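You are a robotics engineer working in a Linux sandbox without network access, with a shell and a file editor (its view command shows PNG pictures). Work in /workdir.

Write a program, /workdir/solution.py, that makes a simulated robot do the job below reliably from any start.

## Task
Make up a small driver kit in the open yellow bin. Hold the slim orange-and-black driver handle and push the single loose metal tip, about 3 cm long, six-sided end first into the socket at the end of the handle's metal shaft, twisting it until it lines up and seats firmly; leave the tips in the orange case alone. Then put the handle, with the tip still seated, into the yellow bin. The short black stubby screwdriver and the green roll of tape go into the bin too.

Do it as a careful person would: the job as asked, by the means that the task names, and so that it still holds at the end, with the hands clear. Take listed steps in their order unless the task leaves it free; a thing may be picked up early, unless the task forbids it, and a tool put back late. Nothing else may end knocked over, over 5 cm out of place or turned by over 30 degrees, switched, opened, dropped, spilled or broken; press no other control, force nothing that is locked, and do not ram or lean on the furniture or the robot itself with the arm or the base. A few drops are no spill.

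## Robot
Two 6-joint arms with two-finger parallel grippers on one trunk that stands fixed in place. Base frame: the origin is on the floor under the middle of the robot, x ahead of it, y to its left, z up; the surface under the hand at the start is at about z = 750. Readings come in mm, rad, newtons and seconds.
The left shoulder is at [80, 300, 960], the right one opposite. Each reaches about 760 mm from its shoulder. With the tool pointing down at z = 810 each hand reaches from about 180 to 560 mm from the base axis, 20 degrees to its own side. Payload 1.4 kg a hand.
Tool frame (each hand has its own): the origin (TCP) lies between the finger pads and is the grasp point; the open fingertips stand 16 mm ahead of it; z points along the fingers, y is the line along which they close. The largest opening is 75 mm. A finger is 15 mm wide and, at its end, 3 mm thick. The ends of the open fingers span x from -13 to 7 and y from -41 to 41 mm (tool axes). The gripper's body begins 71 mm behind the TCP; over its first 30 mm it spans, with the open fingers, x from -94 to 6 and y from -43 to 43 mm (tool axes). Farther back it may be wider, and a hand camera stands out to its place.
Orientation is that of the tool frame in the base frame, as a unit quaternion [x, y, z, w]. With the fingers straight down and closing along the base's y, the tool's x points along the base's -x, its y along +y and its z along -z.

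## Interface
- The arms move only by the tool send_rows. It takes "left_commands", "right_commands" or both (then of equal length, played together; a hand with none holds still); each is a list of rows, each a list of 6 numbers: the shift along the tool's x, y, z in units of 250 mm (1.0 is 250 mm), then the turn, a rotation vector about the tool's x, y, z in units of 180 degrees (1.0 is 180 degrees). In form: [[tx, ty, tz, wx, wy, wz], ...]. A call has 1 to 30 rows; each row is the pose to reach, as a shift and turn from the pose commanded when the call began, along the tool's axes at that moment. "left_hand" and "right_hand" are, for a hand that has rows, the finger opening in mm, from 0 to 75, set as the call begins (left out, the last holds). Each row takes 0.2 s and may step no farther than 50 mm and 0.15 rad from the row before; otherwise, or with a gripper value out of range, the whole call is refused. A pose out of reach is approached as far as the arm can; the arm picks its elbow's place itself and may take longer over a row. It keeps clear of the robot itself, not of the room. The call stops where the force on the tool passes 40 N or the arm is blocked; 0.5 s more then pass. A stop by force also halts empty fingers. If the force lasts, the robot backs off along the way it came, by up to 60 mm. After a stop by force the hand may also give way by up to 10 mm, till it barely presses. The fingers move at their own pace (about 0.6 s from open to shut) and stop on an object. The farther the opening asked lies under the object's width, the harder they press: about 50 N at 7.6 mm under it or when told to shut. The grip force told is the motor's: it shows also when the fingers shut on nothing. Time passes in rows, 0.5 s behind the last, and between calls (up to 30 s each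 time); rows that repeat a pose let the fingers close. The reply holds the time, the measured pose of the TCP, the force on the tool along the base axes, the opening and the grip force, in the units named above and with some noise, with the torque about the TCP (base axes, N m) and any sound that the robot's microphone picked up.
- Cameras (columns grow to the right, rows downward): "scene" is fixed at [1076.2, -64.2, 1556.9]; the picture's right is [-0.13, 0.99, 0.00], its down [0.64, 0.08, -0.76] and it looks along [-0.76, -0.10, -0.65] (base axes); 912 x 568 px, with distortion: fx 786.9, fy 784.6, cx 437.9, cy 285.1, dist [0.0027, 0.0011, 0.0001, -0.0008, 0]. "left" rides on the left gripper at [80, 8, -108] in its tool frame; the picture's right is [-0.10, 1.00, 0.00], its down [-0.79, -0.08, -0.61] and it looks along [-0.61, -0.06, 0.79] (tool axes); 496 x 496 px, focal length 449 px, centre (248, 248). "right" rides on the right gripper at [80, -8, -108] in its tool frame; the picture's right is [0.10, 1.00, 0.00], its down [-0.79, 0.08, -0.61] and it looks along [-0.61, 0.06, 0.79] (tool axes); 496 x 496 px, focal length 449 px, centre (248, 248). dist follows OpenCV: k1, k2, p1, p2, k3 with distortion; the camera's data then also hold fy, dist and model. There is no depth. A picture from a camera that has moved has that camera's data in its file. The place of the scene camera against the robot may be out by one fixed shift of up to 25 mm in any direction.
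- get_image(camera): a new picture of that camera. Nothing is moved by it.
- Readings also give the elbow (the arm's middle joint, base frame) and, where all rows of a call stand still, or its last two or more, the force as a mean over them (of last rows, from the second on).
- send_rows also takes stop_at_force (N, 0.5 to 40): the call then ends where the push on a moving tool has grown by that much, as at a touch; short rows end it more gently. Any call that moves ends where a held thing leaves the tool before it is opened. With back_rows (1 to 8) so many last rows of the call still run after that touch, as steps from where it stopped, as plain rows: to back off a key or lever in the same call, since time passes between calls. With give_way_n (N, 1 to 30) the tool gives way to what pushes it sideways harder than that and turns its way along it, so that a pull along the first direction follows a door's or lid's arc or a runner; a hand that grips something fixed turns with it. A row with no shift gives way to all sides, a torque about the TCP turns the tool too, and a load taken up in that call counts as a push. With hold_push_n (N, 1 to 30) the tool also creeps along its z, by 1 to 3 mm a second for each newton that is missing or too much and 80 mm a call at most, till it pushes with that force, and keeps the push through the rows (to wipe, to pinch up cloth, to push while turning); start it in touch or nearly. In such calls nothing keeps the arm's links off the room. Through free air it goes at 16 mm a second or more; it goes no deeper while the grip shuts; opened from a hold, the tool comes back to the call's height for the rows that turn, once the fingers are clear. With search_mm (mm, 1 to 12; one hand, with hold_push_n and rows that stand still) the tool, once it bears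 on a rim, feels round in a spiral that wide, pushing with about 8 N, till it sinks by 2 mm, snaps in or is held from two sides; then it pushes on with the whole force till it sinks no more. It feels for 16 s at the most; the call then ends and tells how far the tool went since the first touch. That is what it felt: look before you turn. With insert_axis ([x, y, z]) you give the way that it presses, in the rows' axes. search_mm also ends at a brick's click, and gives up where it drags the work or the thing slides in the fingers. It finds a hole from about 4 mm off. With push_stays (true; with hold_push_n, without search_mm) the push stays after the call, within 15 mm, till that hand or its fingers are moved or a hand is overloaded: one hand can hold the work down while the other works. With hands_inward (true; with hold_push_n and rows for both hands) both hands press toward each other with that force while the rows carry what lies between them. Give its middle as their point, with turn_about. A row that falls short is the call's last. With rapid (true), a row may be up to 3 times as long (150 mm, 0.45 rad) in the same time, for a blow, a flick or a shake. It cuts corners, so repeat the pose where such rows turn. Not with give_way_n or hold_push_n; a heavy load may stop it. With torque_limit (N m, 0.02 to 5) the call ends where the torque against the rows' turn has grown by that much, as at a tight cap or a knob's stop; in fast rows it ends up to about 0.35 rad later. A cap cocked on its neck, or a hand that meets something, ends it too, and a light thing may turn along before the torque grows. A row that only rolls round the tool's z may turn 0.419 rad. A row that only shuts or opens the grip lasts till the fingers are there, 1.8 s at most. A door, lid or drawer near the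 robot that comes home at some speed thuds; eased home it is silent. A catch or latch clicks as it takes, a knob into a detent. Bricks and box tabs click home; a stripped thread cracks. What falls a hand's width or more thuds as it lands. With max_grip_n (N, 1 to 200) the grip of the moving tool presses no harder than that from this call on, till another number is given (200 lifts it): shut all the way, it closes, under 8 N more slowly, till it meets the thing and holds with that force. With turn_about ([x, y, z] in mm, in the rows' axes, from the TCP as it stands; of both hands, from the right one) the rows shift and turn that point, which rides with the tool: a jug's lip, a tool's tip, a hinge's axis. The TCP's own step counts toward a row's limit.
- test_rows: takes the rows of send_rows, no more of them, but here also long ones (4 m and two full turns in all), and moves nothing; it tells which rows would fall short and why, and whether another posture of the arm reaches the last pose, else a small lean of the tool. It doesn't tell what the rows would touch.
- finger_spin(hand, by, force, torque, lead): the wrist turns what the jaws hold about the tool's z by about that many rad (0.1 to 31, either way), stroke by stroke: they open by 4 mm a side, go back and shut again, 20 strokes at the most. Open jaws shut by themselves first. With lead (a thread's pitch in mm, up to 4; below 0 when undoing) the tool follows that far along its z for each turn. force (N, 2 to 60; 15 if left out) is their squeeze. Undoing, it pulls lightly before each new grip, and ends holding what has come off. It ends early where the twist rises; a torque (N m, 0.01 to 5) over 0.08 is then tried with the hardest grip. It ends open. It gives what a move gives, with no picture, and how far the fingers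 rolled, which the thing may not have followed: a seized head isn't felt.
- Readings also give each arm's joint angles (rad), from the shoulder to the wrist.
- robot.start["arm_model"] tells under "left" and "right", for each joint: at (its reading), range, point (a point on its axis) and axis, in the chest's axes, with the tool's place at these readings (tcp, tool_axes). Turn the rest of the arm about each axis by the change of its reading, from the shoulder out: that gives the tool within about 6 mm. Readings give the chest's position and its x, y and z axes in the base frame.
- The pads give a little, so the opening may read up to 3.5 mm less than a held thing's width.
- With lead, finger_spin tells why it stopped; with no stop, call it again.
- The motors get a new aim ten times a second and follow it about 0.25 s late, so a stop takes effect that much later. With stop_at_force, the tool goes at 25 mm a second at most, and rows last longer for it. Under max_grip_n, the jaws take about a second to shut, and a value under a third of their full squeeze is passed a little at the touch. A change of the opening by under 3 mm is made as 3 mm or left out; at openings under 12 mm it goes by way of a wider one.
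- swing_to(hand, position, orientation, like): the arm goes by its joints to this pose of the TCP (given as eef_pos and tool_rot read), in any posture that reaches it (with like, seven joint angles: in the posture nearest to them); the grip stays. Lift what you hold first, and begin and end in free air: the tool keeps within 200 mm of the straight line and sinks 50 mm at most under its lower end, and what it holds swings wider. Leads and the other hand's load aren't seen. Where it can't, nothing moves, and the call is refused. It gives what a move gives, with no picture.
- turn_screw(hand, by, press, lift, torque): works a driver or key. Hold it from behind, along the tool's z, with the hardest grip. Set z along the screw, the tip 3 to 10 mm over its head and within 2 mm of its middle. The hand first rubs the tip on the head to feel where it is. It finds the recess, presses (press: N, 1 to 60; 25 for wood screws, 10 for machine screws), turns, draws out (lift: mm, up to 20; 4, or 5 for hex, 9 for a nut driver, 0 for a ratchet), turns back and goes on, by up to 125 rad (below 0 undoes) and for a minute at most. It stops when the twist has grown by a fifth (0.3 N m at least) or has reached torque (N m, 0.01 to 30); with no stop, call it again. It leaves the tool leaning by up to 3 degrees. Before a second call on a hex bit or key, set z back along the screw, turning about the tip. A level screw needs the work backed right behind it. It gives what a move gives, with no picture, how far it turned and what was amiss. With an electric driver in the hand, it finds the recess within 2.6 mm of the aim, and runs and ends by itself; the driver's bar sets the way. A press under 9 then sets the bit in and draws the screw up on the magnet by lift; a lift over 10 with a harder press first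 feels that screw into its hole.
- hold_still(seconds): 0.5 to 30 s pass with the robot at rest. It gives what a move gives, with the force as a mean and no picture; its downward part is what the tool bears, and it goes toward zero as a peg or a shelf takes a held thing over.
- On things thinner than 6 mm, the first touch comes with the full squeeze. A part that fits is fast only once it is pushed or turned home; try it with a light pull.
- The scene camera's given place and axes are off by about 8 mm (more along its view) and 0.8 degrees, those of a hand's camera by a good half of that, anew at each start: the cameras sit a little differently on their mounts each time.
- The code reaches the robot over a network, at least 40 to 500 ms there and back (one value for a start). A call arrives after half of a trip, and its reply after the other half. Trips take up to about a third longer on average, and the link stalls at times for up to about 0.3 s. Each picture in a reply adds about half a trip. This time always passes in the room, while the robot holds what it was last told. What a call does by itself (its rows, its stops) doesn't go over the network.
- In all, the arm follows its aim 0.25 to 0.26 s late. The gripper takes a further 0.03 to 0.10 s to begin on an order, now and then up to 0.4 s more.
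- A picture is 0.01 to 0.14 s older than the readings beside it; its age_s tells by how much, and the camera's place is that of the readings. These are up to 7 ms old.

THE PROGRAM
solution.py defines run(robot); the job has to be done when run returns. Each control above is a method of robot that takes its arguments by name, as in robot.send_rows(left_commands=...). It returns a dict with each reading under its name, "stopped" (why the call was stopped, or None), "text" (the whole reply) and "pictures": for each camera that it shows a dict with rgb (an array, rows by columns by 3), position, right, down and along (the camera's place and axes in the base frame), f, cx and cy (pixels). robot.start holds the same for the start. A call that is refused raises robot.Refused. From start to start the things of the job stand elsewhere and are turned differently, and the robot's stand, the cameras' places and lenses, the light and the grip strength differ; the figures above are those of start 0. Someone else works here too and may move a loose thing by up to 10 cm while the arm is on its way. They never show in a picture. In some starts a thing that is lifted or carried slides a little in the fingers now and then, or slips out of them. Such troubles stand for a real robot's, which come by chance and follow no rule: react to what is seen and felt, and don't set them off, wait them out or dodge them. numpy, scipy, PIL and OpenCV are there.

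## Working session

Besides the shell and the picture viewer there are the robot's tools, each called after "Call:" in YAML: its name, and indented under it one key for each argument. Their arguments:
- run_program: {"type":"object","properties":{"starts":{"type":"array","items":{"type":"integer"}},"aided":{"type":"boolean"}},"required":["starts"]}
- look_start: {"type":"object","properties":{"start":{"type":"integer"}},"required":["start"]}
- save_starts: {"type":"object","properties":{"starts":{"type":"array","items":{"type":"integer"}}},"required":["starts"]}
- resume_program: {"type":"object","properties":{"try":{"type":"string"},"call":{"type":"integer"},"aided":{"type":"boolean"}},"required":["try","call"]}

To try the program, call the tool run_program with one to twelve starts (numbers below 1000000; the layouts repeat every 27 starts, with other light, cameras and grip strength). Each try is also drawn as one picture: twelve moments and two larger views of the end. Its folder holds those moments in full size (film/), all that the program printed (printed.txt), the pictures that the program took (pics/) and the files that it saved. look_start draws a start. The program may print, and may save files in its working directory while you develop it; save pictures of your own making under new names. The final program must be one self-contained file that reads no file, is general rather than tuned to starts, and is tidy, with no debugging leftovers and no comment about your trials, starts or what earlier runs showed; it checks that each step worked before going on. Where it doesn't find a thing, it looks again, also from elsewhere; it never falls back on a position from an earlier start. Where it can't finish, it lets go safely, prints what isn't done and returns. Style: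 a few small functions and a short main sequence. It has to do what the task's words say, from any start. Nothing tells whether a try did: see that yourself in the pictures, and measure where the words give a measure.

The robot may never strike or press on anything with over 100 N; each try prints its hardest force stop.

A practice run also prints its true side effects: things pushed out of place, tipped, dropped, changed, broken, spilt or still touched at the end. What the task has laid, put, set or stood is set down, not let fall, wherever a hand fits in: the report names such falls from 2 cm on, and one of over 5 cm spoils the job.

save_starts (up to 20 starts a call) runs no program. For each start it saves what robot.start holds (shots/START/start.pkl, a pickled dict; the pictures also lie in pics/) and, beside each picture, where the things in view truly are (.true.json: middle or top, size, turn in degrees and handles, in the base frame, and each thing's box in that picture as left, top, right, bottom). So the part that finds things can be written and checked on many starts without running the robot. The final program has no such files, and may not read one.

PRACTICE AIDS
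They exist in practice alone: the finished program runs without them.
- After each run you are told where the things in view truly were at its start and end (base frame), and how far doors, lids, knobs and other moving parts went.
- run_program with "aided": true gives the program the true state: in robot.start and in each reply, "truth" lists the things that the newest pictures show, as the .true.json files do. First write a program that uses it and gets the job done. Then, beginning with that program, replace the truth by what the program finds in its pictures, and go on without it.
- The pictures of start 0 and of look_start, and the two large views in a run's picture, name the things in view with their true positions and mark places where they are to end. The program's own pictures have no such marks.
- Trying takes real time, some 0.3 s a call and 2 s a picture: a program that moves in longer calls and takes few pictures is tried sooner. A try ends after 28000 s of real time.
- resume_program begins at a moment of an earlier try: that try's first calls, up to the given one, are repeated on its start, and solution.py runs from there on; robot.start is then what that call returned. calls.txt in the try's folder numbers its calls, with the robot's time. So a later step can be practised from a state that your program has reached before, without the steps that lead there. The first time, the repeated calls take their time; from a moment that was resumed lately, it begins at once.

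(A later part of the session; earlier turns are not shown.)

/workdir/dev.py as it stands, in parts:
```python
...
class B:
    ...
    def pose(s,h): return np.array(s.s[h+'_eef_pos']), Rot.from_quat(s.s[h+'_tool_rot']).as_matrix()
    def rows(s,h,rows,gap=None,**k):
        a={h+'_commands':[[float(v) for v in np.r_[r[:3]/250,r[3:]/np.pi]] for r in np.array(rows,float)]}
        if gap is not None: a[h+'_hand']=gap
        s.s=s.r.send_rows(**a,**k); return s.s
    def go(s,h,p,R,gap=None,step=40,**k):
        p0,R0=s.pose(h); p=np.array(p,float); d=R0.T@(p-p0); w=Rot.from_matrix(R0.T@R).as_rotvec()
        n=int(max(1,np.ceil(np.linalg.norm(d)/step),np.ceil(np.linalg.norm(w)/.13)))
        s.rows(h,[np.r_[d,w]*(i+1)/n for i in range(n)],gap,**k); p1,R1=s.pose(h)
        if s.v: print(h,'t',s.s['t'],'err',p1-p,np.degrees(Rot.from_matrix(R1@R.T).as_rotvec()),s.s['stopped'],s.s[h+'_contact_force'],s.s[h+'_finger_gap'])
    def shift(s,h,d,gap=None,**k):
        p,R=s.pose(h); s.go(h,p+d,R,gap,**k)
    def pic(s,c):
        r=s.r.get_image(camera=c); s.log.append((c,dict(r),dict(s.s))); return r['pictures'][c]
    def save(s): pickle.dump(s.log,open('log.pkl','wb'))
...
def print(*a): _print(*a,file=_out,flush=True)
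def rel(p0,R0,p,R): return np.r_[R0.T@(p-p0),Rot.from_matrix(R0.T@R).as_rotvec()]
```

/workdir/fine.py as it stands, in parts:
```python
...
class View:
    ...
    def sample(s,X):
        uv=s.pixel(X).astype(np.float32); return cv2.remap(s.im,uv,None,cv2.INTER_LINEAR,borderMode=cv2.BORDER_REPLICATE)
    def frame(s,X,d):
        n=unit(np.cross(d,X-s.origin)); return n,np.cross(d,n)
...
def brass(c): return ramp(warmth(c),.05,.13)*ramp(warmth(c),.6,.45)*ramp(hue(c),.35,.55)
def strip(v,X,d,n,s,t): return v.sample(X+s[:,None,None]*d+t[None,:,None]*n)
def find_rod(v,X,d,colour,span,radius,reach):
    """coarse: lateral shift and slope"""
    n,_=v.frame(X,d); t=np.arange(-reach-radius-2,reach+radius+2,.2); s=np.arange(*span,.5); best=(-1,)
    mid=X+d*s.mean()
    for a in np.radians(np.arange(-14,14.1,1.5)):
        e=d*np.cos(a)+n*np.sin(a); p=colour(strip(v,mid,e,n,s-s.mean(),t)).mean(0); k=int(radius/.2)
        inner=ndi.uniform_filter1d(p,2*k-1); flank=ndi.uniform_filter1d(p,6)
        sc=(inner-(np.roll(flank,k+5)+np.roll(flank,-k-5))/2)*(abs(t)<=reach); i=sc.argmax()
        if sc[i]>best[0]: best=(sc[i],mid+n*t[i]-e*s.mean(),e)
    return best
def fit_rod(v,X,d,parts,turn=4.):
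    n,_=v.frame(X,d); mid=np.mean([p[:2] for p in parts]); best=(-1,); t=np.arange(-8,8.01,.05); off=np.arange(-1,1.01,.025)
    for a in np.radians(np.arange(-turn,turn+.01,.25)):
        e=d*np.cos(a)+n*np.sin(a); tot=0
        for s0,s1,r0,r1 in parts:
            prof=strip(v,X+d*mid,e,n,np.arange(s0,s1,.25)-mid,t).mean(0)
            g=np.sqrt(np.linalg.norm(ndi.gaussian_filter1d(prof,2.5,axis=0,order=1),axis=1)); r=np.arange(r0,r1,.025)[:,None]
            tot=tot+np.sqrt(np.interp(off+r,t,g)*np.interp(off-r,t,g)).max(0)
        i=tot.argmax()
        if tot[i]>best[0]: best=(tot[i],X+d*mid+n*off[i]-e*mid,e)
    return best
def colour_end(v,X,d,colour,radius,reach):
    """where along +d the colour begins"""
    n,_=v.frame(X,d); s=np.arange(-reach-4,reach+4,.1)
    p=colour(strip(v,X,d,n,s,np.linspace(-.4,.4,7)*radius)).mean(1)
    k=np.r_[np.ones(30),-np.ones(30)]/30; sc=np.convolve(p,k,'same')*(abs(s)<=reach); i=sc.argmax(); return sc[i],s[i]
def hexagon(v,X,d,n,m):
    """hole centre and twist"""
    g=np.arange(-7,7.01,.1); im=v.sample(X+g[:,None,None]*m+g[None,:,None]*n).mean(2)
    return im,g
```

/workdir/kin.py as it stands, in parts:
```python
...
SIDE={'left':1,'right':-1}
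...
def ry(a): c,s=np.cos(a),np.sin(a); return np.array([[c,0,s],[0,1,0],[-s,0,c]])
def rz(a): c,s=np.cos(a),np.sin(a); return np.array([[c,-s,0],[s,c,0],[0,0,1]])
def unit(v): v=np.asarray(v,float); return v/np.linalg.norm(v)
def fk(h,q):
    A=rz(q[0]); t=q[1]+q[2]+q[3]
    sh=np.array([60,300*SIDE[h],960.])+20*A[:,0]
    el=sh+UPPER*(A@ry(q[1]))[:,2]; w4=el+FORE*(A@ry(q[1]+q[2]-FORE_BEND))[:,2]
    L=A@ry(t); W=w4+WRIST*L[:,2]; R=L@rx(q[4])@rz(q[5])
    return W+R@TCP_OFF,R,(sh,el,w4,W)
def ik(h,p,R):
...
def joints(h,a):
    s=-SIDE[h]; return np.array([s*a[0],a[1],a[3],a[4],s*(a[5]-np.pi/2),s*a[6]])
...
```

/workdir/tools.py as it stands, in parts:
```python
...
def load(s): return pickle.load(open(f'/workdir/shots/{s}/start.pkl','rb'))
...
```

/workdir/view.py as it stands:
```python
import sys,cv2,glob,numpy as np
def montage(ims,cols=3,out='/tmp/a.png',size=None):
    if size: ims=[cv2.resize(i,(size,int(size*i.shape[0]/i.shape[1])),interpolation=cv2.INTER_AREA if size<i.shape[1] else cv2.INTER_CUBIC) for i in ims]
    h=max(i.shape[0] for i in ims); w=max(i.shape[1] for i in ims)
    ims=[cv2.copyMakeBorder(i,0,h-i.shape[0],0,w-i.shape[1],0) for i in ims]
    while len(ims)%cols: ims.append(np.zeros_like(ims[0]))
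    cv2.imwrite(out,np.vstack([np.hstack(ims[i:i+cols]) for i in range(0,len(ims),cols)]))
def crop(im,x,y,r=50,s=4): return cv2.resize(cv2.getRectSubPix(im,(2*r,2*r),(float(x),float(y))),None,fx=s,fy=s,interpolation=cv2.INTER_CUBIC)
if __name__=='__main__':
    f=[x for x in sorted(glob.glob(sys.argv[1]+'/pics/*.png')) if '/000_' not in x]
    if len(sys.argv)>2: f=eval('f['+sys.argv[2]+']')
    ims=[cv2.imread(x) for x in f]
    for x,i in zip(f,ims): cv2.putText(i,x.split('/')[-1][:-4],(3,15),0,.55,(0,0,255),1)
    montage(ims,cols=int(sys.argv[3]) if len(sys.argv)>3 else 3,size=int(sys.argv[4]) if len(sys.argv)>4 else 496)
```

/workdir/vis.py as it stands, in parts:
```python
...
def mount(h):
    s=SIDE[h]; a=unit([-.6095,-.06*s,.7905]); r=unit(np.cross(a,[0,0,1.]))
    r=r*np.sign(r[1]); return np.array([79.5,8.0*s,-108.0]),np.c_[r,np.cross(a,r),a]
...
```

View /tmp/a.png

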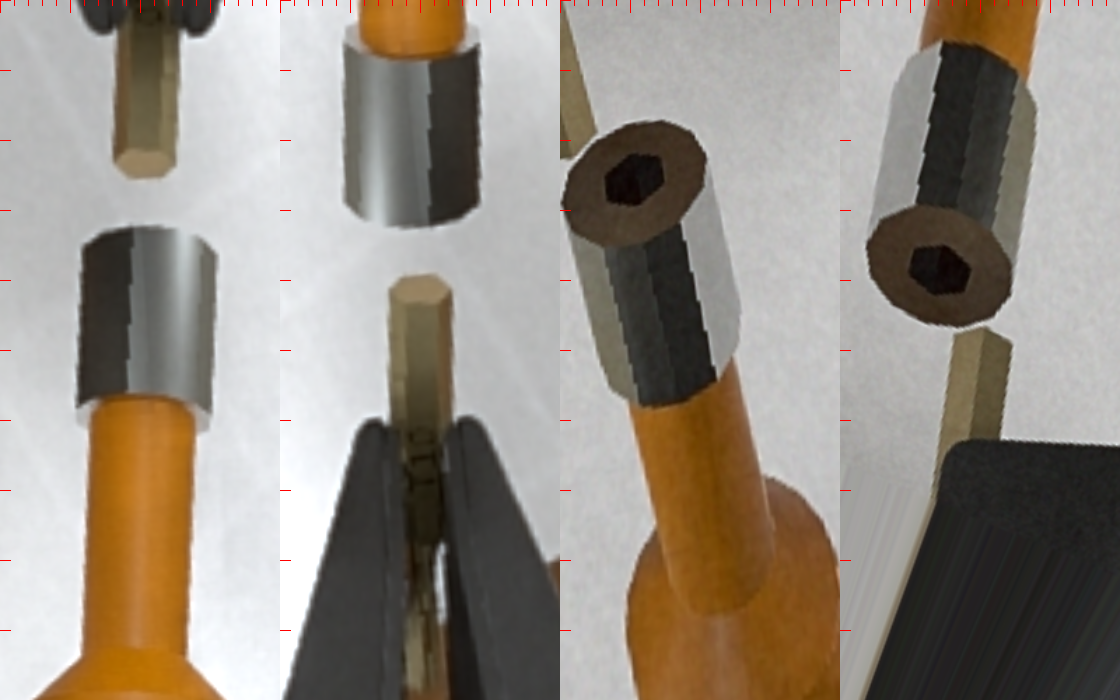

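```bash
cd /workdir; python3 - <<'E'
s=open('fine.py').read()
s=s[:s.index('def find_rod')]
s+='''
def strip(v,X,d,n,s,t): return v.sample(X+s[:,None,None]*d+t[None,:,None]*n)
def find_rod(v,X,d,along,colour,span,radius,reach):
    n,_=v.frame(X,d); t=np.arange(-radius-2,radius+2.01,.25); s=np.arange(*span,.5); mid=s.mean(); best=(-1,)
    w=np.where(abs(t)<radius-.2,1.,0); w/=w.sum(); f=(abs(t)>radius+.6)*1.; w-=f/f.sum()
    for a in np.radians(np.arange(-12,12.1,2)):
        e=d*np.cos(a)+n*np.sin(a)
        for k in np.arange(-reach,reach,.3):
            sc=colour(strip(v,X+d*mid+along*k,e,n,s-mid,t)).mean(0)@w
            if sc>best[0]: best=(sc,X+d*mid+along*k-e*mid,e)
    return best
def fit_rod(v,X,d,parts,turn=4.,shift=1.2):
    n,_=v.frame(X,d); mid=np.mean([p[:2] for p in parts]); best=(-1,); t=np.arange(-8,8.01,.05); off=np.arange(-shift,shift+.01,.025)
    for a in np.radians(np.arange(-turn,turn+.01,.25)):
        e=d*np.cos(a)+n*np.sin(a); tot=0; rr=[]
        for s0,s1,r0,r1 in parts:
            prof=strip(v,X+d*mid,e,n,np.arange(s0,s1,.25)-mid,t).mean(0)
            g=np.sqrt(np.linalg.norm(ndi.gaussian_filter1d(prof,2.5,axis=0,order=1),axis=1)); r=np.arange(r0,r1,.025)[:,None]
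            sc=np.sqrt(np.interp(off+r,t,g)*np.interp(off-r,t,g)); tot=tot+sc.max(0); rr.append(r[sc.argmax(0),0])
        i=tot.argmax()
        if tot[i]>best[0]: best=(tot[i],X+d*mid+n*off[i]-e*mid,e,[r[i] for r in rr])
    return best
def colour_end(v,X,d,colour,radius,reach):
    n,_=v.frame(X,d); s=np.arange(-reach-4,reach+4,.1)
    p=colour(strip(v,X,d,n,s,np.linspace(-.4,.4,7)*radius)).mean(1)
    k=np.r_[np.ones(30),-np.ones(30)]/30; sc=np.convolve(p,k,'same')*(abs(s)<=reach); i=sc.argmax(); return sc[i],s[i]
def hex_points(tw,apothem):
    a=tw+np.pi/6+np.repeat(np.arange(6),5)*np.pi/3; k=np.tile(np.linspace(-.42,.42,5),6)
    nor=np.c_[np.cos(a),np.sin(a)]; return apothem*(nor+k[:,None]*nor[:,::-1]*[-1,1]),nor
def find_hole(v,X,d,reach):
    n,m=v.frame(X,d); best=(-9,)
    def contrast(C,tw,ap,w):
        P,N=hex_points(tw,ap); G=lambda Q: np.log(v.sample(C[:,None]+(Q[:,:1]*m+Q[:,1:]*n)).mean(2)+.05)
        return np.sort(G(P+w*N)-G(P-w*N),axis=1)[:,:24].mean(1)
    s=np.arange(-reach,reach,.2); C=X+s[:,None]*d
    c=contrast(C,0,2.2,.9); X=C[c.argmax()]
    g=np.arange(-.7,.71,.05); C=(X+g[:,None,None]*d+g[None,:,None]*n).reshape(-1,3)
    for ap in (2.0,2.1,2.2,2.3):
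        for tw in np.radians(np.arange(-30,30,1.5)):
            c=contrast(C,tw,ap,.2)
            if c.max()>best[0]: best=(c.max(),C[c.argmax()],m*np.cos(tw)+n*np.sin(tw),ap,np.degrees(tw))
    return best
def bit_corner(v,X,d,span):
    n,m=v.frame(X,d); t=np.arange(-3.5,3.51,.05)
    prof=strip(v,X,d,n,np.arange(*span,.2),t).mean(0)
    g=np.sqrt(np.linalg.norm(ndi.gaussian_filter1d(prof,2.5,axis=0,order=1),axis=1))
    tw=np.radians(np.arange(-30,30,.5)); best=(-1,)
    for r in np.arange(2.2,2.45,.02):
        w=r*np.cos(np.pi/6-abs(tw)); sc=np.interp(w,t,g)+np.interp(-w,t,g)+1.5*np.interp(r*np.sin(tw),t,g)
        if sc.max()>best[0]: a=tw[sc.argmax()]; best=(sc.max(),m*np.cos(a)+n*np.sin(a),r,np.degrees(a))
    return best
SHAFT=[(2,10,4.6,5.2),(15,26,3.6,4.1)]
SHANK=[(2.5,7,1.9,2.45)]
class Pair:
    def __init__(s,cam,pitch,grip,over):
        a=np.array([np.cos(pitch),0,np.sin(pitch)]); s.cam=cam
        s.S,s.ds,s.sc=a*grip+[0,0,6.5],-a,np.array([a[2],0,-a[0]])
        s.B,s.db,s.bc=np.array([over,0,14.]),np.array([-1.,0,0]),np.array([0,1.,0])
        s.shift,s.bend,s.twist=np.zeros(3),np.zeros(3),0.; s.fresh=True
    def view(s,h,rgb,pose): p,R=pose; return View(rgb,p+R@s.cam[h][0],R@s.cam[h][1])
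    def own_socket(s,v,pose):
        p,R=pose; X,d=p+R@s.S,R@s.ds
        q,X,d,r=fit_rod(v,X,d,[(4,10,4.5,5.3),(18,24,3.6,4.2)],turn=3); q2,X,c,ap,tw=find_hole(v,X,d,8 if s.fresh else 1.5)
        print(' own socket',round(q,2),np.array(r),'hole',round(q2,2),ap,round(tw,1),R.T@(X-p),R.T@d)
        s.S,s.ds,s.sc=R.T@(X-p),R.T@d,R.T@c
    def own_bit(s,v,pose):
        p,R=pose; X,d=p+R@s.B,R@s.db; n,m=v.frame(X,d)
        q2,k=colour_end(v,X-2*m,d,brass,2,5 if s.fresh else 1); 
        if s.fresh: X=X+k*d
        q,X,d,r=fit_rod(v,X,d,[(1.5,9,1.9,2.45)],turn=3)
        print(' own bit',round(q,2),np.array(r),'end',round(q2,2),round(k,1),R.T@(X-p),R.T@d)
        s.B,s.db=R.T@(X-p),R.T@d
    def state(s,right,left):
        (pR,RR),(pL,RL)=right,left
        return pR+RR@s.B,RR@s.db,pL+RL@s.S,RL@s.ds
    def update(s,imR,imL,right,left):
        vR,vL=s.view('right',imR,right),s.view('left',imL,left)
        if s.fresh: s.own_socket(vL,left)
        s.own_bit(vR,right)
        B,db,S,ds=s.state(right,left)
        X,d=S+s.shift,unit(ds+s.bend); nR,m=vR.frame(X,d)
        if s.fresh:
            q,X,d=find_rod(vR,X,d,nR,orange,(19,26),3.8,14); print(' coarse shaft',round(q,2))
        q2,k=colour_end(vR,X+d*12+m*3.8,d,orange,3.8,14 if s.fresh else 4); X=X+k*d
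        q,X,d,r=fit_rod(vR,X,d,SHAFT); print(' shaft',round(q,2),np.array(r),'end',round(q2,2),round(k,1))
        s.shift,s.bend=X-S,d-ds; ray=unit(X-vR.origin); up=np.cross(nR,d)
        X0,d0=B-s.shift,unit(db+s.bend); X,d=X0,d0; nL,_=vL.frame(X,d)
        if s.fresh:
            q,X,d=find_rod(vL,X,d,ray,brass,(2,7),2.15,14); print(' coarse bit',round(q,2))
        q,X,d,r=fit_rod(vL,X,d,SHANK,turn=5); print(' bit',round(q,2),np.array(r))
        nL,_=vL.frame(X,d); s.shift-=ray*((X-X0)@nL)/(ray@nL); s.bend-=up*(d0@nL)/(up@nL)
        q,c,r,tw=bit_corner(vL,X,d,(2.5,7)); print(' corner',round(q,2),round(r,2),round(tw,1))
        sc=left[1]@s.sc; s.seen=np.arctan2(np.cross(c,sc)@ds,c@sc)
        s.bc=right[1].T@c; s.fresh=False
    def error(s,right,left):
        """socket in the bit's frame: gap, lateral y, z; bend y, z; twist"""
        B,db,S,ds=s.state(right,left); S=S+s.shift; ds=unit(ds+s.bend); u=-db
        y=unit(np.cross(right[1][:,2],u)); F=np.c_[u,y,np.cross(u,y)]
        c,sc=right[1]@s.bc,left[1]@s.sc; tw=np.arctan2(np.cross(c,sc)@u,c@sc); tw=(tw+np.pi/6)%(np.pi/3)-np.pi/6
        return F,B,S-B,np.cross(u,ds)+u*tw
'''
open('fine.py','w').write(s)
E
cat > /tmp/t.py <<'E'
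import sys; sys.path.insert(0,'/workdir')
exec(''.join(open('/workdir/'+f).read() for f in ('kin.py','vis.py','fine.py')))
import pickle,time; from view import *
cam=pickle.load(open('runs/007_start0/cam.pkl','rb')); L=pickle.load(open('runs/009_start0/log.pkl','rb'))
print(cam['right'][0].tolist(),cam['left'][0].tolist())
def pose(s,h): return np.array(s[h+'_eef_pos']), Rot.from_quat(s[h+'_tool_rot']).as_matrix()
P=Pair(cam,np.radians(-20),52,17)
for i in (0,2):
    s=L[i][2]; r,l=pose(s,'right'),pose(s,'left'); t=time.time()
    F,B,o,w=P.error(r,l); print('pred',F.T@o,np.degrees(F.T@w))
    P.update(L[i][1]['pictures']['right']['rgb'],L[i+1][1]['pictures']['left']['rgb'],r,l)
    F,B,o,w=P.error(r,l); print('meas',F.T@o,np.degrees(F.T@w),P.shift,time.time()-t)
E
python3 /tmp/t.py
```

```text
[75.80610835772907, -3.9579646740355092, -99.98451042650011] [79.03717049538768, 5.176632315412665, -101.97176182418931]
pred [ 7.17 -3.35 -2.42] [10.09  0.17  0.38]
 own socket 0.53 [5.18 3.87] hole 0.92 2.1 -7.5 [ 51.34  -0.45 -12.22] [-0.94  0.    0.34]
 own bit 0.33 [2.27] end 0.97 0.7 [16.3   0.18 13.99] [-1.    0.01 -0.  ]
 coarse shaft 0.98
 shaft 0.77 [4.83 3.77] end 0.98 6.3
 coarse bit 1.0
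 bit 0.3 [2.12]
 corner 0.92 2.38 -2.5
meas [ 9.64 -2.55  1.56] [10.05 -2.32  0.87] [ 4.77 -1.16 -3.93] 2.0030150413513184
pred [ 4.07 -0.59  3.76] [ 9.78 -1.9   1.07]
 own bit 0.33 [2.3] end 0.98 -0.0 [16.3   0.18 13.99] [-1.    0.01 -0.  ]
 shaft 0.73 [5.   3.95] end 0.98 0.3
 bit 0.34 [2.1]
 corner 1.0 2.38 -2.0
meas [ 4.38 -0.38  3.74] [13.36  1.34  0.71] [ 4.9  -1.49 -4.05] 0.2884635925292969
```

```bash
cd /workdir; cat > exp.py <<'E'
def setup(robot):
    b=B(robot)
    cam={'right':(np.array([75.806,-3.958,-99.985]),mount('right')[1]),'left':(np.array([79.037,5.177,-101.972]),mount('left')[1])}
    P=Pair(cam,np.radians(-20),52,17)
    def err(tag=None):
        F,Bp,o,w=P.error(b.pose('right'),b.pose('left'))
        if tag: print(tag,round(b.s['t'],1),F.T@o,np.degrees(F.T@w),'F',F.T@b.s['right_contact_force'],F.T@b.s['left_contact_force'],b.s['right_finger_gap'],b.s['stopped'])
        return F,Bp,o,w
    def look():
        P.update(b.pic('right')['rgb'],b.pic('left')['rgb'],b.pose('right'),b.pose('left')); err('LOOK')
    def approach(gap,back=(20,20,16,12,8,4,0),turn=True,**kw):
        F,Bp,o,w=err(); p,R=b.pose('right'); Q=Rot.from_rotvec(w*turn).as_matrix(); u=Q@F[:,0]
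        pt=Bp+Q@(p-Bp)+o-u*gap
        b.rows('right',[rel(p,R,pt-u*k,Q@R) for k in back],**kw); err('app')
    return b,P,err,look,approach
def run(robot):
    b,P,err,look,approach=setup(robot); h='right'
    p,R=b.pose(h); b.go(h,p+R@[9,2,0],R)
    look(); approach(7); approach(4); look(); approach(2); look()
    for i in range(8):
        approach(1,turn=i<2); F,Bp,o,w=err()
        if np.linalg.norm((F.T@o)[1:])<.25: break
    look()
    b.rows(h,[np.zeros(6)]*10,hold_push_n=5,insert_axis=[1,0,0]); err('push'); look()
    b.rows(h,[np.zeros(6)]*3,hold_push_n=12,insert_axis=[1,0,0],search_mm=2); err('search'); print(b.s['text'][:300]); look()
    b.save()
E
cat kin.py vis.py fine.py dev.py exp.py > solution.py
```

```text
(no output)
```

Call:
resume_program:
  try: "007_start0"
  call: 40

```text
start 0: the program crashed; ended at 57 s after 4 calls; force stops 0; side effects: bit is still touched; bit handle is still touched; picture: runs/010_start0/film.png
truly, at the start (base frame, mm): bit handle middle [470.0, 0.0, 759.0], turned -90.0 degrees; parts bin middle [507.0, -428.0, 816.0], turned 91.0 degrees; insulating tape middle [485.0, -86.0, 759.0], turned -180.0 degrees; stubby screwdriver middle [458.0, 200.0, 766.0], turned -57.0 degrees; T10 star bit middle [430.0, -215.0, 752.0], turned -90.0 degrees; tweezers leg middle [602.0, 153.0, 754.0], turned to -0.0 degrees (shut 0.0, open 6.0); small plastic cup middle [650.0, 380.0, 772.0], turned 90.0 degrees; tweezers middle [608.0, 156.0, 754.0], turned 90.0 degrees; steel parts dish middle [680.0, 200.0, 759.0], turned 86.0 degrees; soldering iron plug middle [665.0, -570.0, 807.0], turned 90.0 degrees; soldering iron cord middle [781.0, -377.0, 778.0]; disc drive tray middle [783.0, -404.0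, 764.0], slid to 0.0 (shut 0.0, open 95.0); laptop bottom shell middle [781.0, -117.0, 775.0], turned 90.0 degrees; disc drive middle [794.0, -407.0, 765.0], turned 97.0 degrees; palm rest middle [802.0, -411.0, 756.0], turned 90.0 degrees; laptop display middle [796.0, -131.0, 758.0], turned 90.0 degrees
truly, at the end (base frame, mm): bit handle middle [402.0, 59.0, 845.0], turned -130.0 degrees; parts bin middle [507.0, -428.0, 816.0], turned 91.0 degrees; insulating tape middle [485.0, -86.0, 759.0], turned -180.0 degrees; stubby screwdriver middle [458.0, 200.0, 766.0], turned -57.0 degrees; T10 star bit middle [343.0, 109.0, 848.0], turned -129.0 degrees; tweezers leg middle [602.0, 153.0, 754.0], turned to -0.0 degrees (shut 0.0, open 6.0); tweezers middle [608.0, 156.0, 754.0], turned 90.0 degrees; laptop bottom shell middle [781.0, -117.0, 775.0], turned 90.0 degrees; laptop display middle [796.0, -131.0, 758.0], turned 90.0 degrees
truly, parts that move: tweezers leg turns from 0 (shut) to 6 (open) degrees: -0 at the start, -0 to -0 on the way, -0 at the end; disc drive tray slides from 0 (shut) to 95 (open) mm: 0 at the start, 0 to 0 on the way, 0 at the end
Traceback (most recent call last):
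  File "solution.py", line 228, in run
    look(); approach(7); approach(4); look(); approach(2); look()
            ~~~~~~~~^^^
  File "solution.py", line 223, in approach
    b.rows('right',[rel(p,R,pt-u*k,Q@R) for k in back],**kw); err('app')
    ~~~~~~^^^^^^^^^^^^^^^^^^^^^^^^^^^^^^^^^^^^^^^^^^^^^^^^^^
  File "solution.py", line 195, in rows
    s.s=s.r.send_rows(**a,**k); return s.s
        ~~~~~~~~~~~~~^^^^^^^^^
Refused: row 1 steps farther than a row can; nothing moved
```

```bash
cd /workdir; d=$(ls -d runs/* | tail -1); cat $d/out.txt | cut -c1-330; cat $d/calls.txt | tail -12; python3 -c "
from view import *; import pickle
L=pickle.load(open('$d/log.pkl','rb'))
I=[r['pictures'][c]['rgb'][:,:,::-1] for c,r,s in L][-6:]
montage([crop(I[i],245,160,60,3) for i in (0,2,4)]+[crop(I[i],235,80,60,3) for i in (1,3,5)],3)"
```

```text
right t 53.6 err [-0.73  0.04 -2.81] [-0.38  0.34 -0.18] None [0.6, 2.4, 0.4] 3.1
 own socket 0.53 [5.18 3.87] hole 0.91 2.1 -7.5 [ 51.39  -0.5  -12.24] [-0.94  0.    0.34]
 own bit 0.33 [2.27] end 0.97 0.7 [16.3   0.18 13.99] [-1.    0.01 -0.  ]
 coarse shaft 0.98
 shaft 0.78 [4.8  3.75] end 0.98 6.3
 coarse bit 1.0
 bit 0.29 [2.12]
 corner 0.92 2.42 -2.5
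LOOK 53.6 [10.34 -2.78  1.99] [ 7.9  -6.63  0.61] F [-1.07 -1.97  1.12] [-4.45  2.25 -1.65] 3.1 None
32 39.7 s send_rows
33 42.9 s send_rows
34 46.6 s send_rows
35 48.6 s send_rows
36 50.0 s send_rows
37 51.2 s send_rows
38 51.5 s get_image
39 52.0 s get_image
40 52.4 s get_image
41 53.6 s send_rows
42 54.0 s get_image
43 54.4 s get_imageTraceback (most recent call last):
  File "<string>", line 3, in <module>
    L=pickle.load(open('runs/010_start0/log.pkl','rb'))
                  ~~~~^^^^^^^^^^^^^^^^^^^^^^^^^^^^^^^^
FileNotFoundError: [Errno 2] No such file or directory: 'runs/010_start0/log.pkl'
```

View /tmp/a.png

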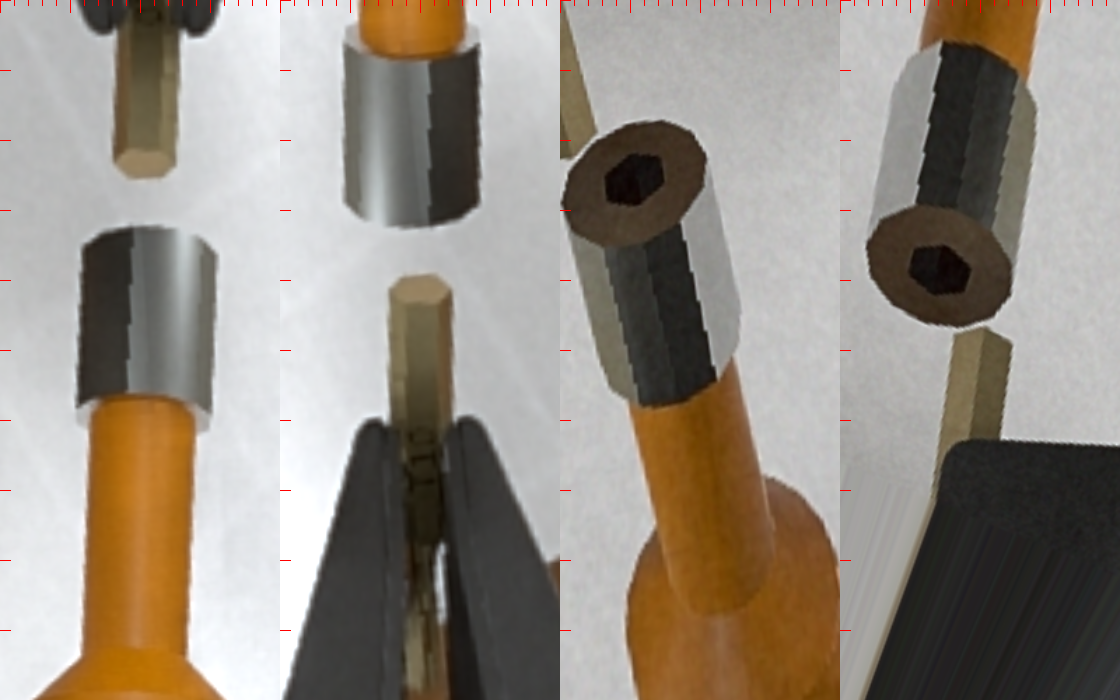

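```bash
cd /workdir; python3 - <<'E'
s=open('fine.py').read()
s=s.replace("""        q,X,d,r=fit_rod(vL,X,d,SHANK,turn=5); print(' bit',round(q,2),np.array(r))""","""        span=bare_span(vL,X,d); q,X,d,r=fit_rod(vL,X,d,[(*span,1.9,2.45)],turn=8 if s.fresh else 5); print(' bit',round(q,2),np.array(r),np.array(span))""")
s=s.replace("bit_corner(vL,X,d,(2.5,7))","bit_corner(vL,X,d,span)")
s=s.replace("SHAFT=[","""def bare_span(v,X,d):
    n,_=v.frame(X,d); s=np.arange(-3,13,.2); c=strip(v,X,d,n,s,np.linspace(-1.2,1.2,9))
    lab,k=ndi.label(brass(c).mean(1)>.6)
    if not k: return 2.5,7
    run=s[lab==np.bincount(lab)[1:].argmax()+1]; return max(run[0]+1.2,.3),max(run[-1]-.6,4)
SHAFT=[""")
open('fine.py','w').write(s)
s=open('dev.py').read()
s=s.replace("""    def rows(s,h,rows,gap=None,**k):
""","""    def rows(s,h,rows,gap=None,**k):
        r0=np.array(rows[0],float); n=int(np.ceil(max(np.linalg.norm(r0[:3])/45,np.linalg.norm(r0[3:])/.14,1e-9)))
        rows=[r0*(i+1)/n for i in range(n-1)]+list(rows)
""")
open('dev.py','w').write(s)
E
python3 /tmp/t.py; rm /tmp/a.png; cat kin.py vis.py fine.py dev.py exp.py > solution.py
```

```text
[75.80610835772907, -3.9579646740355092, -99.98451042650011] [79.03717049538768, 5.176632315412665, -101.97176182418931]
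pred [ 7.17 -3.35 -2.42] [10.09  0.17  0.38]
 own socket 0.53 [5.18 3.87] hole 0.92 2.1 -7.5 [ 51.34  -0.45 -12.22] [-0.94  0.    0.34]
 own bit 0.33 [2.27] end 0.97 0.7 [16.3   0.18 13.99] [-1.    0.01 -0.  ]
 coarse shaft 0.98
 shaft 0.77 [4.83 3.77] end 0.98 6.3
 coarse bit 1.0
 bit 0.26 [2.1] [ 0.6 12.2]
 corner 0.82 2.32 -2.5
meas [ 9.36 -2.54  2.2 ] [ 6.82 -8.63  0.92] [ 4.82 -0.67 -4.42] 1.5191924571990967
pred [ 3.8  -0.59  4.4 ] [ 6.56 -8.21  1.14]
 own bit 0.33 [2.3] end 0.98 -0.0 [16.3   0.18 13.99] [-1.    0.01 -0.  ]
 shaft 0.72 [5.05 4.05] end 0.98 -0.4
 bit 0.28 [2.12] [1.2 7.6]
 corner 0.8 2.42 0.0
meas [ 3.55 -0.4   4.02] [ 8.66 -3.13  0.99] [ 4.38 -0.82 -4.25] 0.254925012588501
```

Call:
resume_program:
  try: "007_start0"
  call: 40

```text
start 0: the program ran to its end; ended at 105 s after 26 calls; force stops 0; side effects: bit is still touched; bit handle is still touched; picture: runs/011_start0/film.png
truly, at the start (base frame, mm): bit handle middle [470.0, 0.0, 759.0], turned -90.0 degrees; parts bin middle [507.0, -428.0, 816.0], turned 91.0 degrees; insulating tape middle [485.0, -86.0, 759.0], turned -180.0 degrees; stubby screwdriver middle [458.0, 200.0, 766.0], turned -57.0 degrees; T10 star bit middle [430.0, -215.0, 752.0], turned -90.0 degrees; tweezers leg middle [602.0, 153.0, 754.0], turned to -0.0 degrees (shut 0.0, open 6.0); small plastic cup middle [650.0, 380.0, 772.0], turned 90.0 degrees; tweezers middle [608.0, 156.0, 754.0], turned 90.0 degrees; steel parts dish middle [680.0, 200.0, 759.0], turned 86.0 degrees; soldering iron plug middle [665.0, -570.0, 807.0], turned 90.0 degrees; soldering iron cord middle [781.0, -377.0, 778.0]; disc drive tray middle [783.0, -404.0, 764.0], slid to 0.0 (shut 0.0, open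 95.0); laptop bottom shell middle [781.0, -117.0, 775.0], turned 90.0 degrees; disc drive middle [794.0, -407.0, 765.0], turned 97.0 degrees; palm rest middle [802.0, -411.0, 756.0], turned 90.0 degrees; laptop display middle [796.0, -131.0, 758.0], turned 90.0 degrees
truly, at the end (base frame, mm): bit handle middle [442.0, 38.0, 856.0], turned -140.0 degrees; parts bin middle [507.0, -428.0, 816.0], turned 91.0 degrees; insulating tape middle [485.0, -86.0, 759.0], turned -180.0 degrees; stubby screwdriver middle [458.0, 200.0, 766.0], turned -57.0 degrees; T10 star bit middle [392.0, 82.0, 852.0], turned -116.0 degrees; tweezers middle [608.0, 156.0, 754.0], turned 90.0 degrees; tweezers leg middle [602.0, 153.0, 754.0], turned to -0.0 degrees (shut 0.0, open 6.0); laptop bottom shell middle [781.0, -117.0, 775.0], turned 90.0 degrees; laptop display middle [796.0, -131.0, 758.0], turned 90.0 degrees
truly, parts that move: tweezers leg turns from 0 (shut) to 6 (open) degrees: -0 at the start, -0 to -0 on the way, -0 at the end; disc drive tray slides from 0 (shut) to 95 (open) mm: 0 at the start, 0 to 0 on the way, 0 at the end
```

```bash
cd /workdir; d=$(ls -d runs/* | tail -1); grep -v "own bit\|coarse" $d/out.txt | cut -c1-330; cat $d/calls.txt | tail -9; python3 -c "
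from view import *; import pickle
L=pickle.load(open('$d/log.pkl','rb'))
I=[r['pictures'][c]['rgb'][:,:,::-1] for c,r,s in L][-6:]
montage([crop(I[i],245,160,60,3) for i in (0,2,4)]+[crop(I[i],235,80,60,3) for i in (1,3,5)],3)"
```

```text
right t 53.6 err [-0.43 -0.26 -2.81] [-0.38  0.34 -0.18] None [1.7, 3.4, 0.4] 3.1
 own socket 0.53 [5.18 3.87] hole 0.91 2.1 -7.5 [ 51.39  -0.5  -12.24] [-0.94  0.    0.34]
 shaft 0.78 [4.8  3.75] end 0.98 6.2
 bit 0.25 [2.07] [ 0.4 12.2]
 corner 0.77 2.34 -3.5
LOOK 53.6 [ 9.7  -2.76  2.24] [ 7.84 -8.65  0.61] F [-0.86 -3.1   2.06] [-3.85  1.9  -1.49] 3.1 None
app 58.5 [ 5.97 -2.6  -1.58] [0.49 0.02 0.52] F [-1.29 -2.16  2.26] [-2.62  0.95 -1.19] 3.1 None
app 60.7 [ 3.71 -1.06 -0.54] [ 0.08 -0.04  0.09] F [-1.15 -1.19  4.21] [-3.35  1.2  -0.89] 3.1 None
 shaft 0.78 [5.05 4.  ] end 0.91 -0.8
 bit 0.26 [2.17] [0.3 5.4]
 corner 0.62 2.3 9.0
LOOK 60.7 [ 2.42 -0.17  0.42] [ 2.66  4.91 -1.52] F [-1.16 -1.18  4.21] [-3.34  1.23 -0.89] 3.1 None
app 64.0 [2.88 6.57 3.54] [-0.58  0.13 -0.58] F [-0.83 -1.48  0.3 ] [-3.62  0.48 -0.76] 3.1 None
 shaft 0.75 [5.03 3.97] end 0.97 1.5
 bit 0.26 [2.05] [0.3 6.2]
 corner 0.78 2.22 7.5
LOOK 64.0 [4.51 6.49 3.26] [ 7.45  5.14 -0.77] F [-0.83 -1.48  0.3 ] [-3.62  0.48 -0.76] 3.1 None
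app 67.6 [ 0.98 -3.27 -1.2 ] [ 0.32  0.02 -0.08] F [-1.49 -0.89  2.15] [-2.8   0.59 -1.76] 3.1 None
app 69.8 [ 1.1  -3.42 -0.74] [ 0.25 -0.15 -0.16] F [-0.45 -1.37  2.94] [-2.72  0.12 -2.15] 3.1 None
app 72.0 [ 0.41 -1.78 -1.98] [ 0.62 -0.14 -0.11] F [-1.74  0.89  3.04] [-2.56  0.25 -1.58] 3.1 None
app 74.2 [ 0.81  0.5  -0.07] [ 0.49 -0.2  -0.08] F [-2.35  0.22  4.66] [-1.72  0.89 -1.08] 3.1 None
app 76.4 [ 2.58 -0.07  0.62] [ 0.62 -0.14 -0.11] F [-1.    0.02  2.94] [-2.6  -0.19 -1.27] 3.1 None
app 78.6 [0.46 0.53 0.06] [ 0.49 -0.2  -0.08] F [-1.97 -0.07  3.44] [-2.79  1.29 -1.  ] 3.1 None
app 80.8 [ 1.02 -0.07  0.87] [ 0.35 -0.18 -0.14] F [-1.4  -0.29  3.26] [-2.29  0.33 -1.72] 3.1 None
app 83.0 [ 0.55  1.87 -0.16] [ 0.25 -0.15 -0.16] F [-0.88  0.31  1.18] [-2.1  -0.21 -1.23] 3.1 None
 shaft 0.71 [5.1 3.9] end 0.97 1.0
 bit 0.22 [2.05] [0.3 6.4]
 corner 0.7 2.26 5.0
LOOK 83.0 [0.97 2.45 0.72] [ 1.46 -2.34  2.21] F [-0.89  0.27  1.18] [-2.09 -0.32 -1.22] 3.1 None
push 86.9 [-1.54  2.07  0.37] [2.15 1.84 0.77] F [-2.47 -0.96  4.94] [-1.57  1.67 -1.06] 3.1 None
 shaft 0.68 [5.15 4.  ] end 0.94 0.7
 bit 0.22 [2.25] [0.3 6.4]
 corner 0.68 2.3 17.5
LOOK 86.9 [-0.58  1.99 -0.16] [-7.95  2.61  1.  ] F [-2.47 -0.97  4.94] [-1.57  1.66 -1.06] 3.1 None
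search 103.8 [-5.03  0.79  1.12] [-8.65 16.42 -4.81] F [-8.45  0.38  3.34] [ 4.4   1.84 -1.97] 3.1 None
t: 103.8
left_eef_pos: [445.3, 46.8, 863.9]
left_tool_rot: [0.296, 0.865, -0.386, 0.123]
left_contact_force: [2.6, -4.4, -0.7]
left_mean force: [1.85, -3.96, -0.93]
left_moment: [0.03, -0.01, 0.06]
left_finger_gap: 17.6
left_finger_force: 50.3
left_joint angles: [0.339, 0.705, 0.0, 1.496, 0.611, 0.7
 shaft 0.46 [4.6  3.65] end 0.55 4.0
 bit 0.16 [2.45] [ 0.3 12.2]
 corner 0.48 2.44 24.5
LOOK 103.8 [-2.06  1.23  1.87] [-6.35 10.79 -5.91] F [-8.42  0.75  3.34] [ 4.47  1.65 -1.97] 3.1 None
58 83.0 s send_rows
59 83.3 s get_image
60 83.8 s get_image
61 86.9 s send_rows
62 87.2 s get_image
63 87.6 s get_image
64 103.8 s send_rows
65 104.1 s get_image
66 104.5 s get_image
```

View /tmp/a.png

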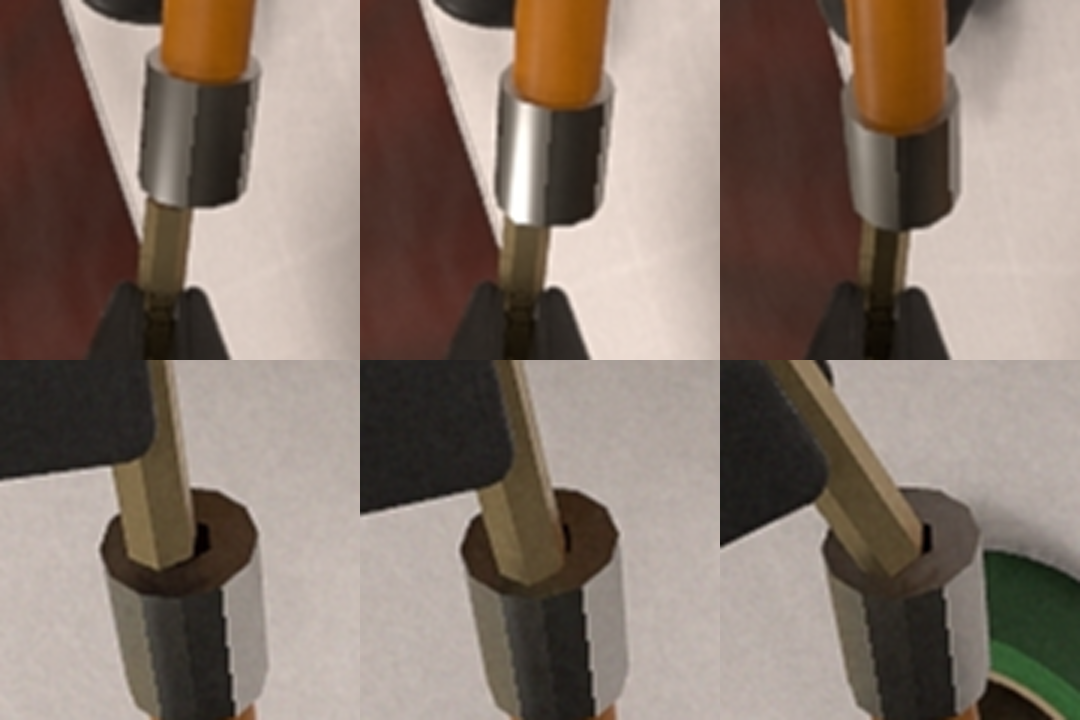

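```bash
cd /workdir; cp exp.py exp_ins.py; cat >> dev.py <<'E'
def both(b,rr,rl,**k):
    f=lambda rows:[[float(v) for v in np.r_[r[:3]/250,r[3:]/np.pi]] for r in np.array(rows,float)]
    b.s=b.r.send_rows(right_commands=f(rr),left_commands=f(rl),**k)
E
cat > exp.py <<'E'
def run(robot):
    b=B(robot)
    b.shift('right',-b.pose('right')[1][:,0]*40+[0,0,20]); b.shift('left',[20,-10,20])
    Q={h:ik(h,*b.pose(h)) for h in SIDE}; D=[]
    st=np.array([.002,.002,.002,.004,.004,.006])
    def step(path):
        rows={h:[rel(*fk(h,Q[h])[:2],*fk(h,Q[h]+d)[:2]) for d in path] for h in SIDE}
        both(b,rows['right'],rows['left'])
        for h in SIDE: Q[h]=Q[h]+path[-1]
        D.append(({h:Q[h].copy() for h in SIDE},dict(b.s)))
    for k in [1]*14+[-1]*28+[1]*28+[-1]*14: step([st*k])
    for k in [5]*4+[-5]*8+[5]*4: step([st*k*j/3 for j in (1,2,3)])
    pickle.dump(D,open('D.pkl','wb'))
E
cat kin.py vis.py fine.py dev.py exp.py > solution.py
```

```text
(no output)
```

Call:
resume_program:
  try: "007_start0"
  call: 40

```text
start 0: the program ran to its end; ended at 163 s after 102 calls; force stops 0; side effects: bit is still touched; bit handle is still touched; picture: runs/012_start0/film.png
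truly, at the start (base frame, mm): bit handle middle [470.0, 0.0, 759.0], turned -90.0 degrees; parts bin middle [507.0, -428.0, 816.0], turned 91.0 degrees; insulating tape middle [485.0, -86.0, 759.0], turned -180.0 degrees; stubby screwdriver middle [458.0, 200.0, 766.0], turned -57.0 degrees; T10 star bit middle [430.0, -215.0, 752.0], turned -90.0 degrees; tweezers leg middle [602.0, 153.0, 754.0], turned to -0.0 degrees (shut 0.0, open 6.0); small plastic cup middle [650.0, 380.0, 772.0], turned 90.0 degrees; tweezers middle [608.0, 156.0, 754.0], turned 90.0 degrees; steel parts dish middle [680.0, 200.0, 759.0], turned 86.0 degrees; soldering iron plug middle [665.0, -570.0, 807.0], turned 90.0 degrees; soldering iron cord middle [781.0, -377.0, 778.0]; disc drive tray middle [783.0, -404.0, 764.0], slid to 0.0 (shut 0.0, open 95.0); laptop bottom shell middle [781.0, -117.0, 775.0], turned 90.0 degrees; disc drive middle [794.0, -407.0, 765.0], turned 97.0 degrees; palm rest middle [802.0, -411.0, 756.0], turned 90.0 degrees; laptop display middle [796.0, -131.0, 758.0], turned 90.0 degrees
truly, at the end (base frame, mm): bit handle middle [426.0, 46.0, 867.0], turned -132.0 degrees; parts bin middle [507.0, -428.0, 816.0], turned 91.0 degrees; insulating tape middle [485.0, -86.0, 759.0], turned -180.0 degrees; stubby screwdriver middle [458.0, 200.0, 766.0], turned -57.0 degrees; T10 star bit middle [311.0, 144.0, 877.0], turned -127.0 degrees; tweezers leg middle [602.0, 153.0, 754.0], turned to -0.0 degrees (shut 0.0, open 6.0); tweezers middle [608.0, 156.0, 754.0], turned 90.0 degrees; laptop bottom shell middle [781.0, -117.0, 775.0], turned 90.0 degrees; laptop display middle [796.0, -131.0, 758.0], turned 90.0 degrees
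truly, parts that move: tweezers leg turns from 0 (shut) to 6 (open) degrees: -0 at the start, -0 to -0 on the way, -0 at the end; disc drive tray slides from 0 (shut) to 95 (open) mm: 0 at the start, 0 to 0 on the way, 0 at the end
```

```bash
cd /workdir; d=$(ls -d runs/* | tail -1); cat >> kin.py <<'E'
def jac(h,q,point=None):
    p,R,(sh,el,w4,W)=fk(h,q); p=p if point is None else point; A=rz(q[0])
    axes=[A[:,2],A[:,1],A[:,1],A[:,1],(A@ry(q[1]+q[2]+q[3]))[:,0],R[:,2]]
    return np.array([np.r_[np.cross(a,p-o),a] for a,o in zip(axes,(sh-20*A[:,0],sh,el,w4,W,W))]).T
E
cat > /tmp/t.py <<E
import sys; sys.path.insert(0,'/workdir')
from kin import *; import pickle,cv2; from view import montage
D=pickle.load(open('$d/D.pkl','rb')); ims=[]
for h in ('right','left'):
    C=np.array([c[h] for c,s in D]); q=np.array([joints(h,s[h+'_joint angles']) for c,s in D])
    tau=np.array([jac(h,qq).T@np.r_[np.array(s[h+'_contact_force'])/1000,s[h+'_moment']] for qq,(c,s) in zip(q,D)])
    for j in range(6):
        e=(C-q)[:,j]; k=np.polyfit(e,tau[:,j],1); print(h,j,'K',k.round(2),'resid',np.std(np.polyval(k,e)-tau[:,j]).round(3),'lag range',e.min().round(4),e.max().round(4))
        im=np.full((250,250,3),255,np.uint8); sc=120/np.ptp(C[:,j])*2*.95; c0=C[:,j].mean()
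        P=np.c_[125+(C[:,j]-c0)*sc,125-(q[:,j]-q[:,j].mean())*sc].astype(np.int32)
        cv2.polylines(im,[P[:84]],False,(200,0,0)); cv2.polylines(im,[P[83:]],False,(0,0,220)); cv2.putText(im,f'{h}{j} {np.ptp(C[:,j]):.2f}',(3,15),0,.5,(0,0,0)); ims.append(im)
montage(ims,6)
E
python3 /tmp/t.py
```

```text
right 0 K [-67.22  -0.06] resid 0.344 lag range -0.006 0.006
right 1 K [-59.2    0.14] resid 0.419 lag range -0.0189 0.0121
right 2 K [-86.96   1.13] resid 0.709 lag range 0.0016 0.0176
right 3 K [-27.52  -0.2 ] resid 0.387 lag range -0.0234 -0.0004
right 4 K [16.2   0.06] resid 0.18 lag range -0.0167 0.0093
right 5 K [-10.92  -0.04] resid 0.083 lag range -0.0172 0.0078
left 0 K [-39.61  -0.07] resid 0.623 lag range -0.0061 0.0079
left 1 K [-37.82  -0.38] resid 0.396 lag range -0.0379 -0.0039
left 2 K [-24.09   0.57] resid 0.953 lag range 0.0024 0.0184
left 3 K [-52.74  -0.12] resid 0.608 lag range -0.0159 0.0071
left 4 K [12.55  0.04] resid 0.153 lag range -0.0224 0.0056
left 5 K [-8.94  0.02] resid 0.08 lag range -0.0113 0.0137
```

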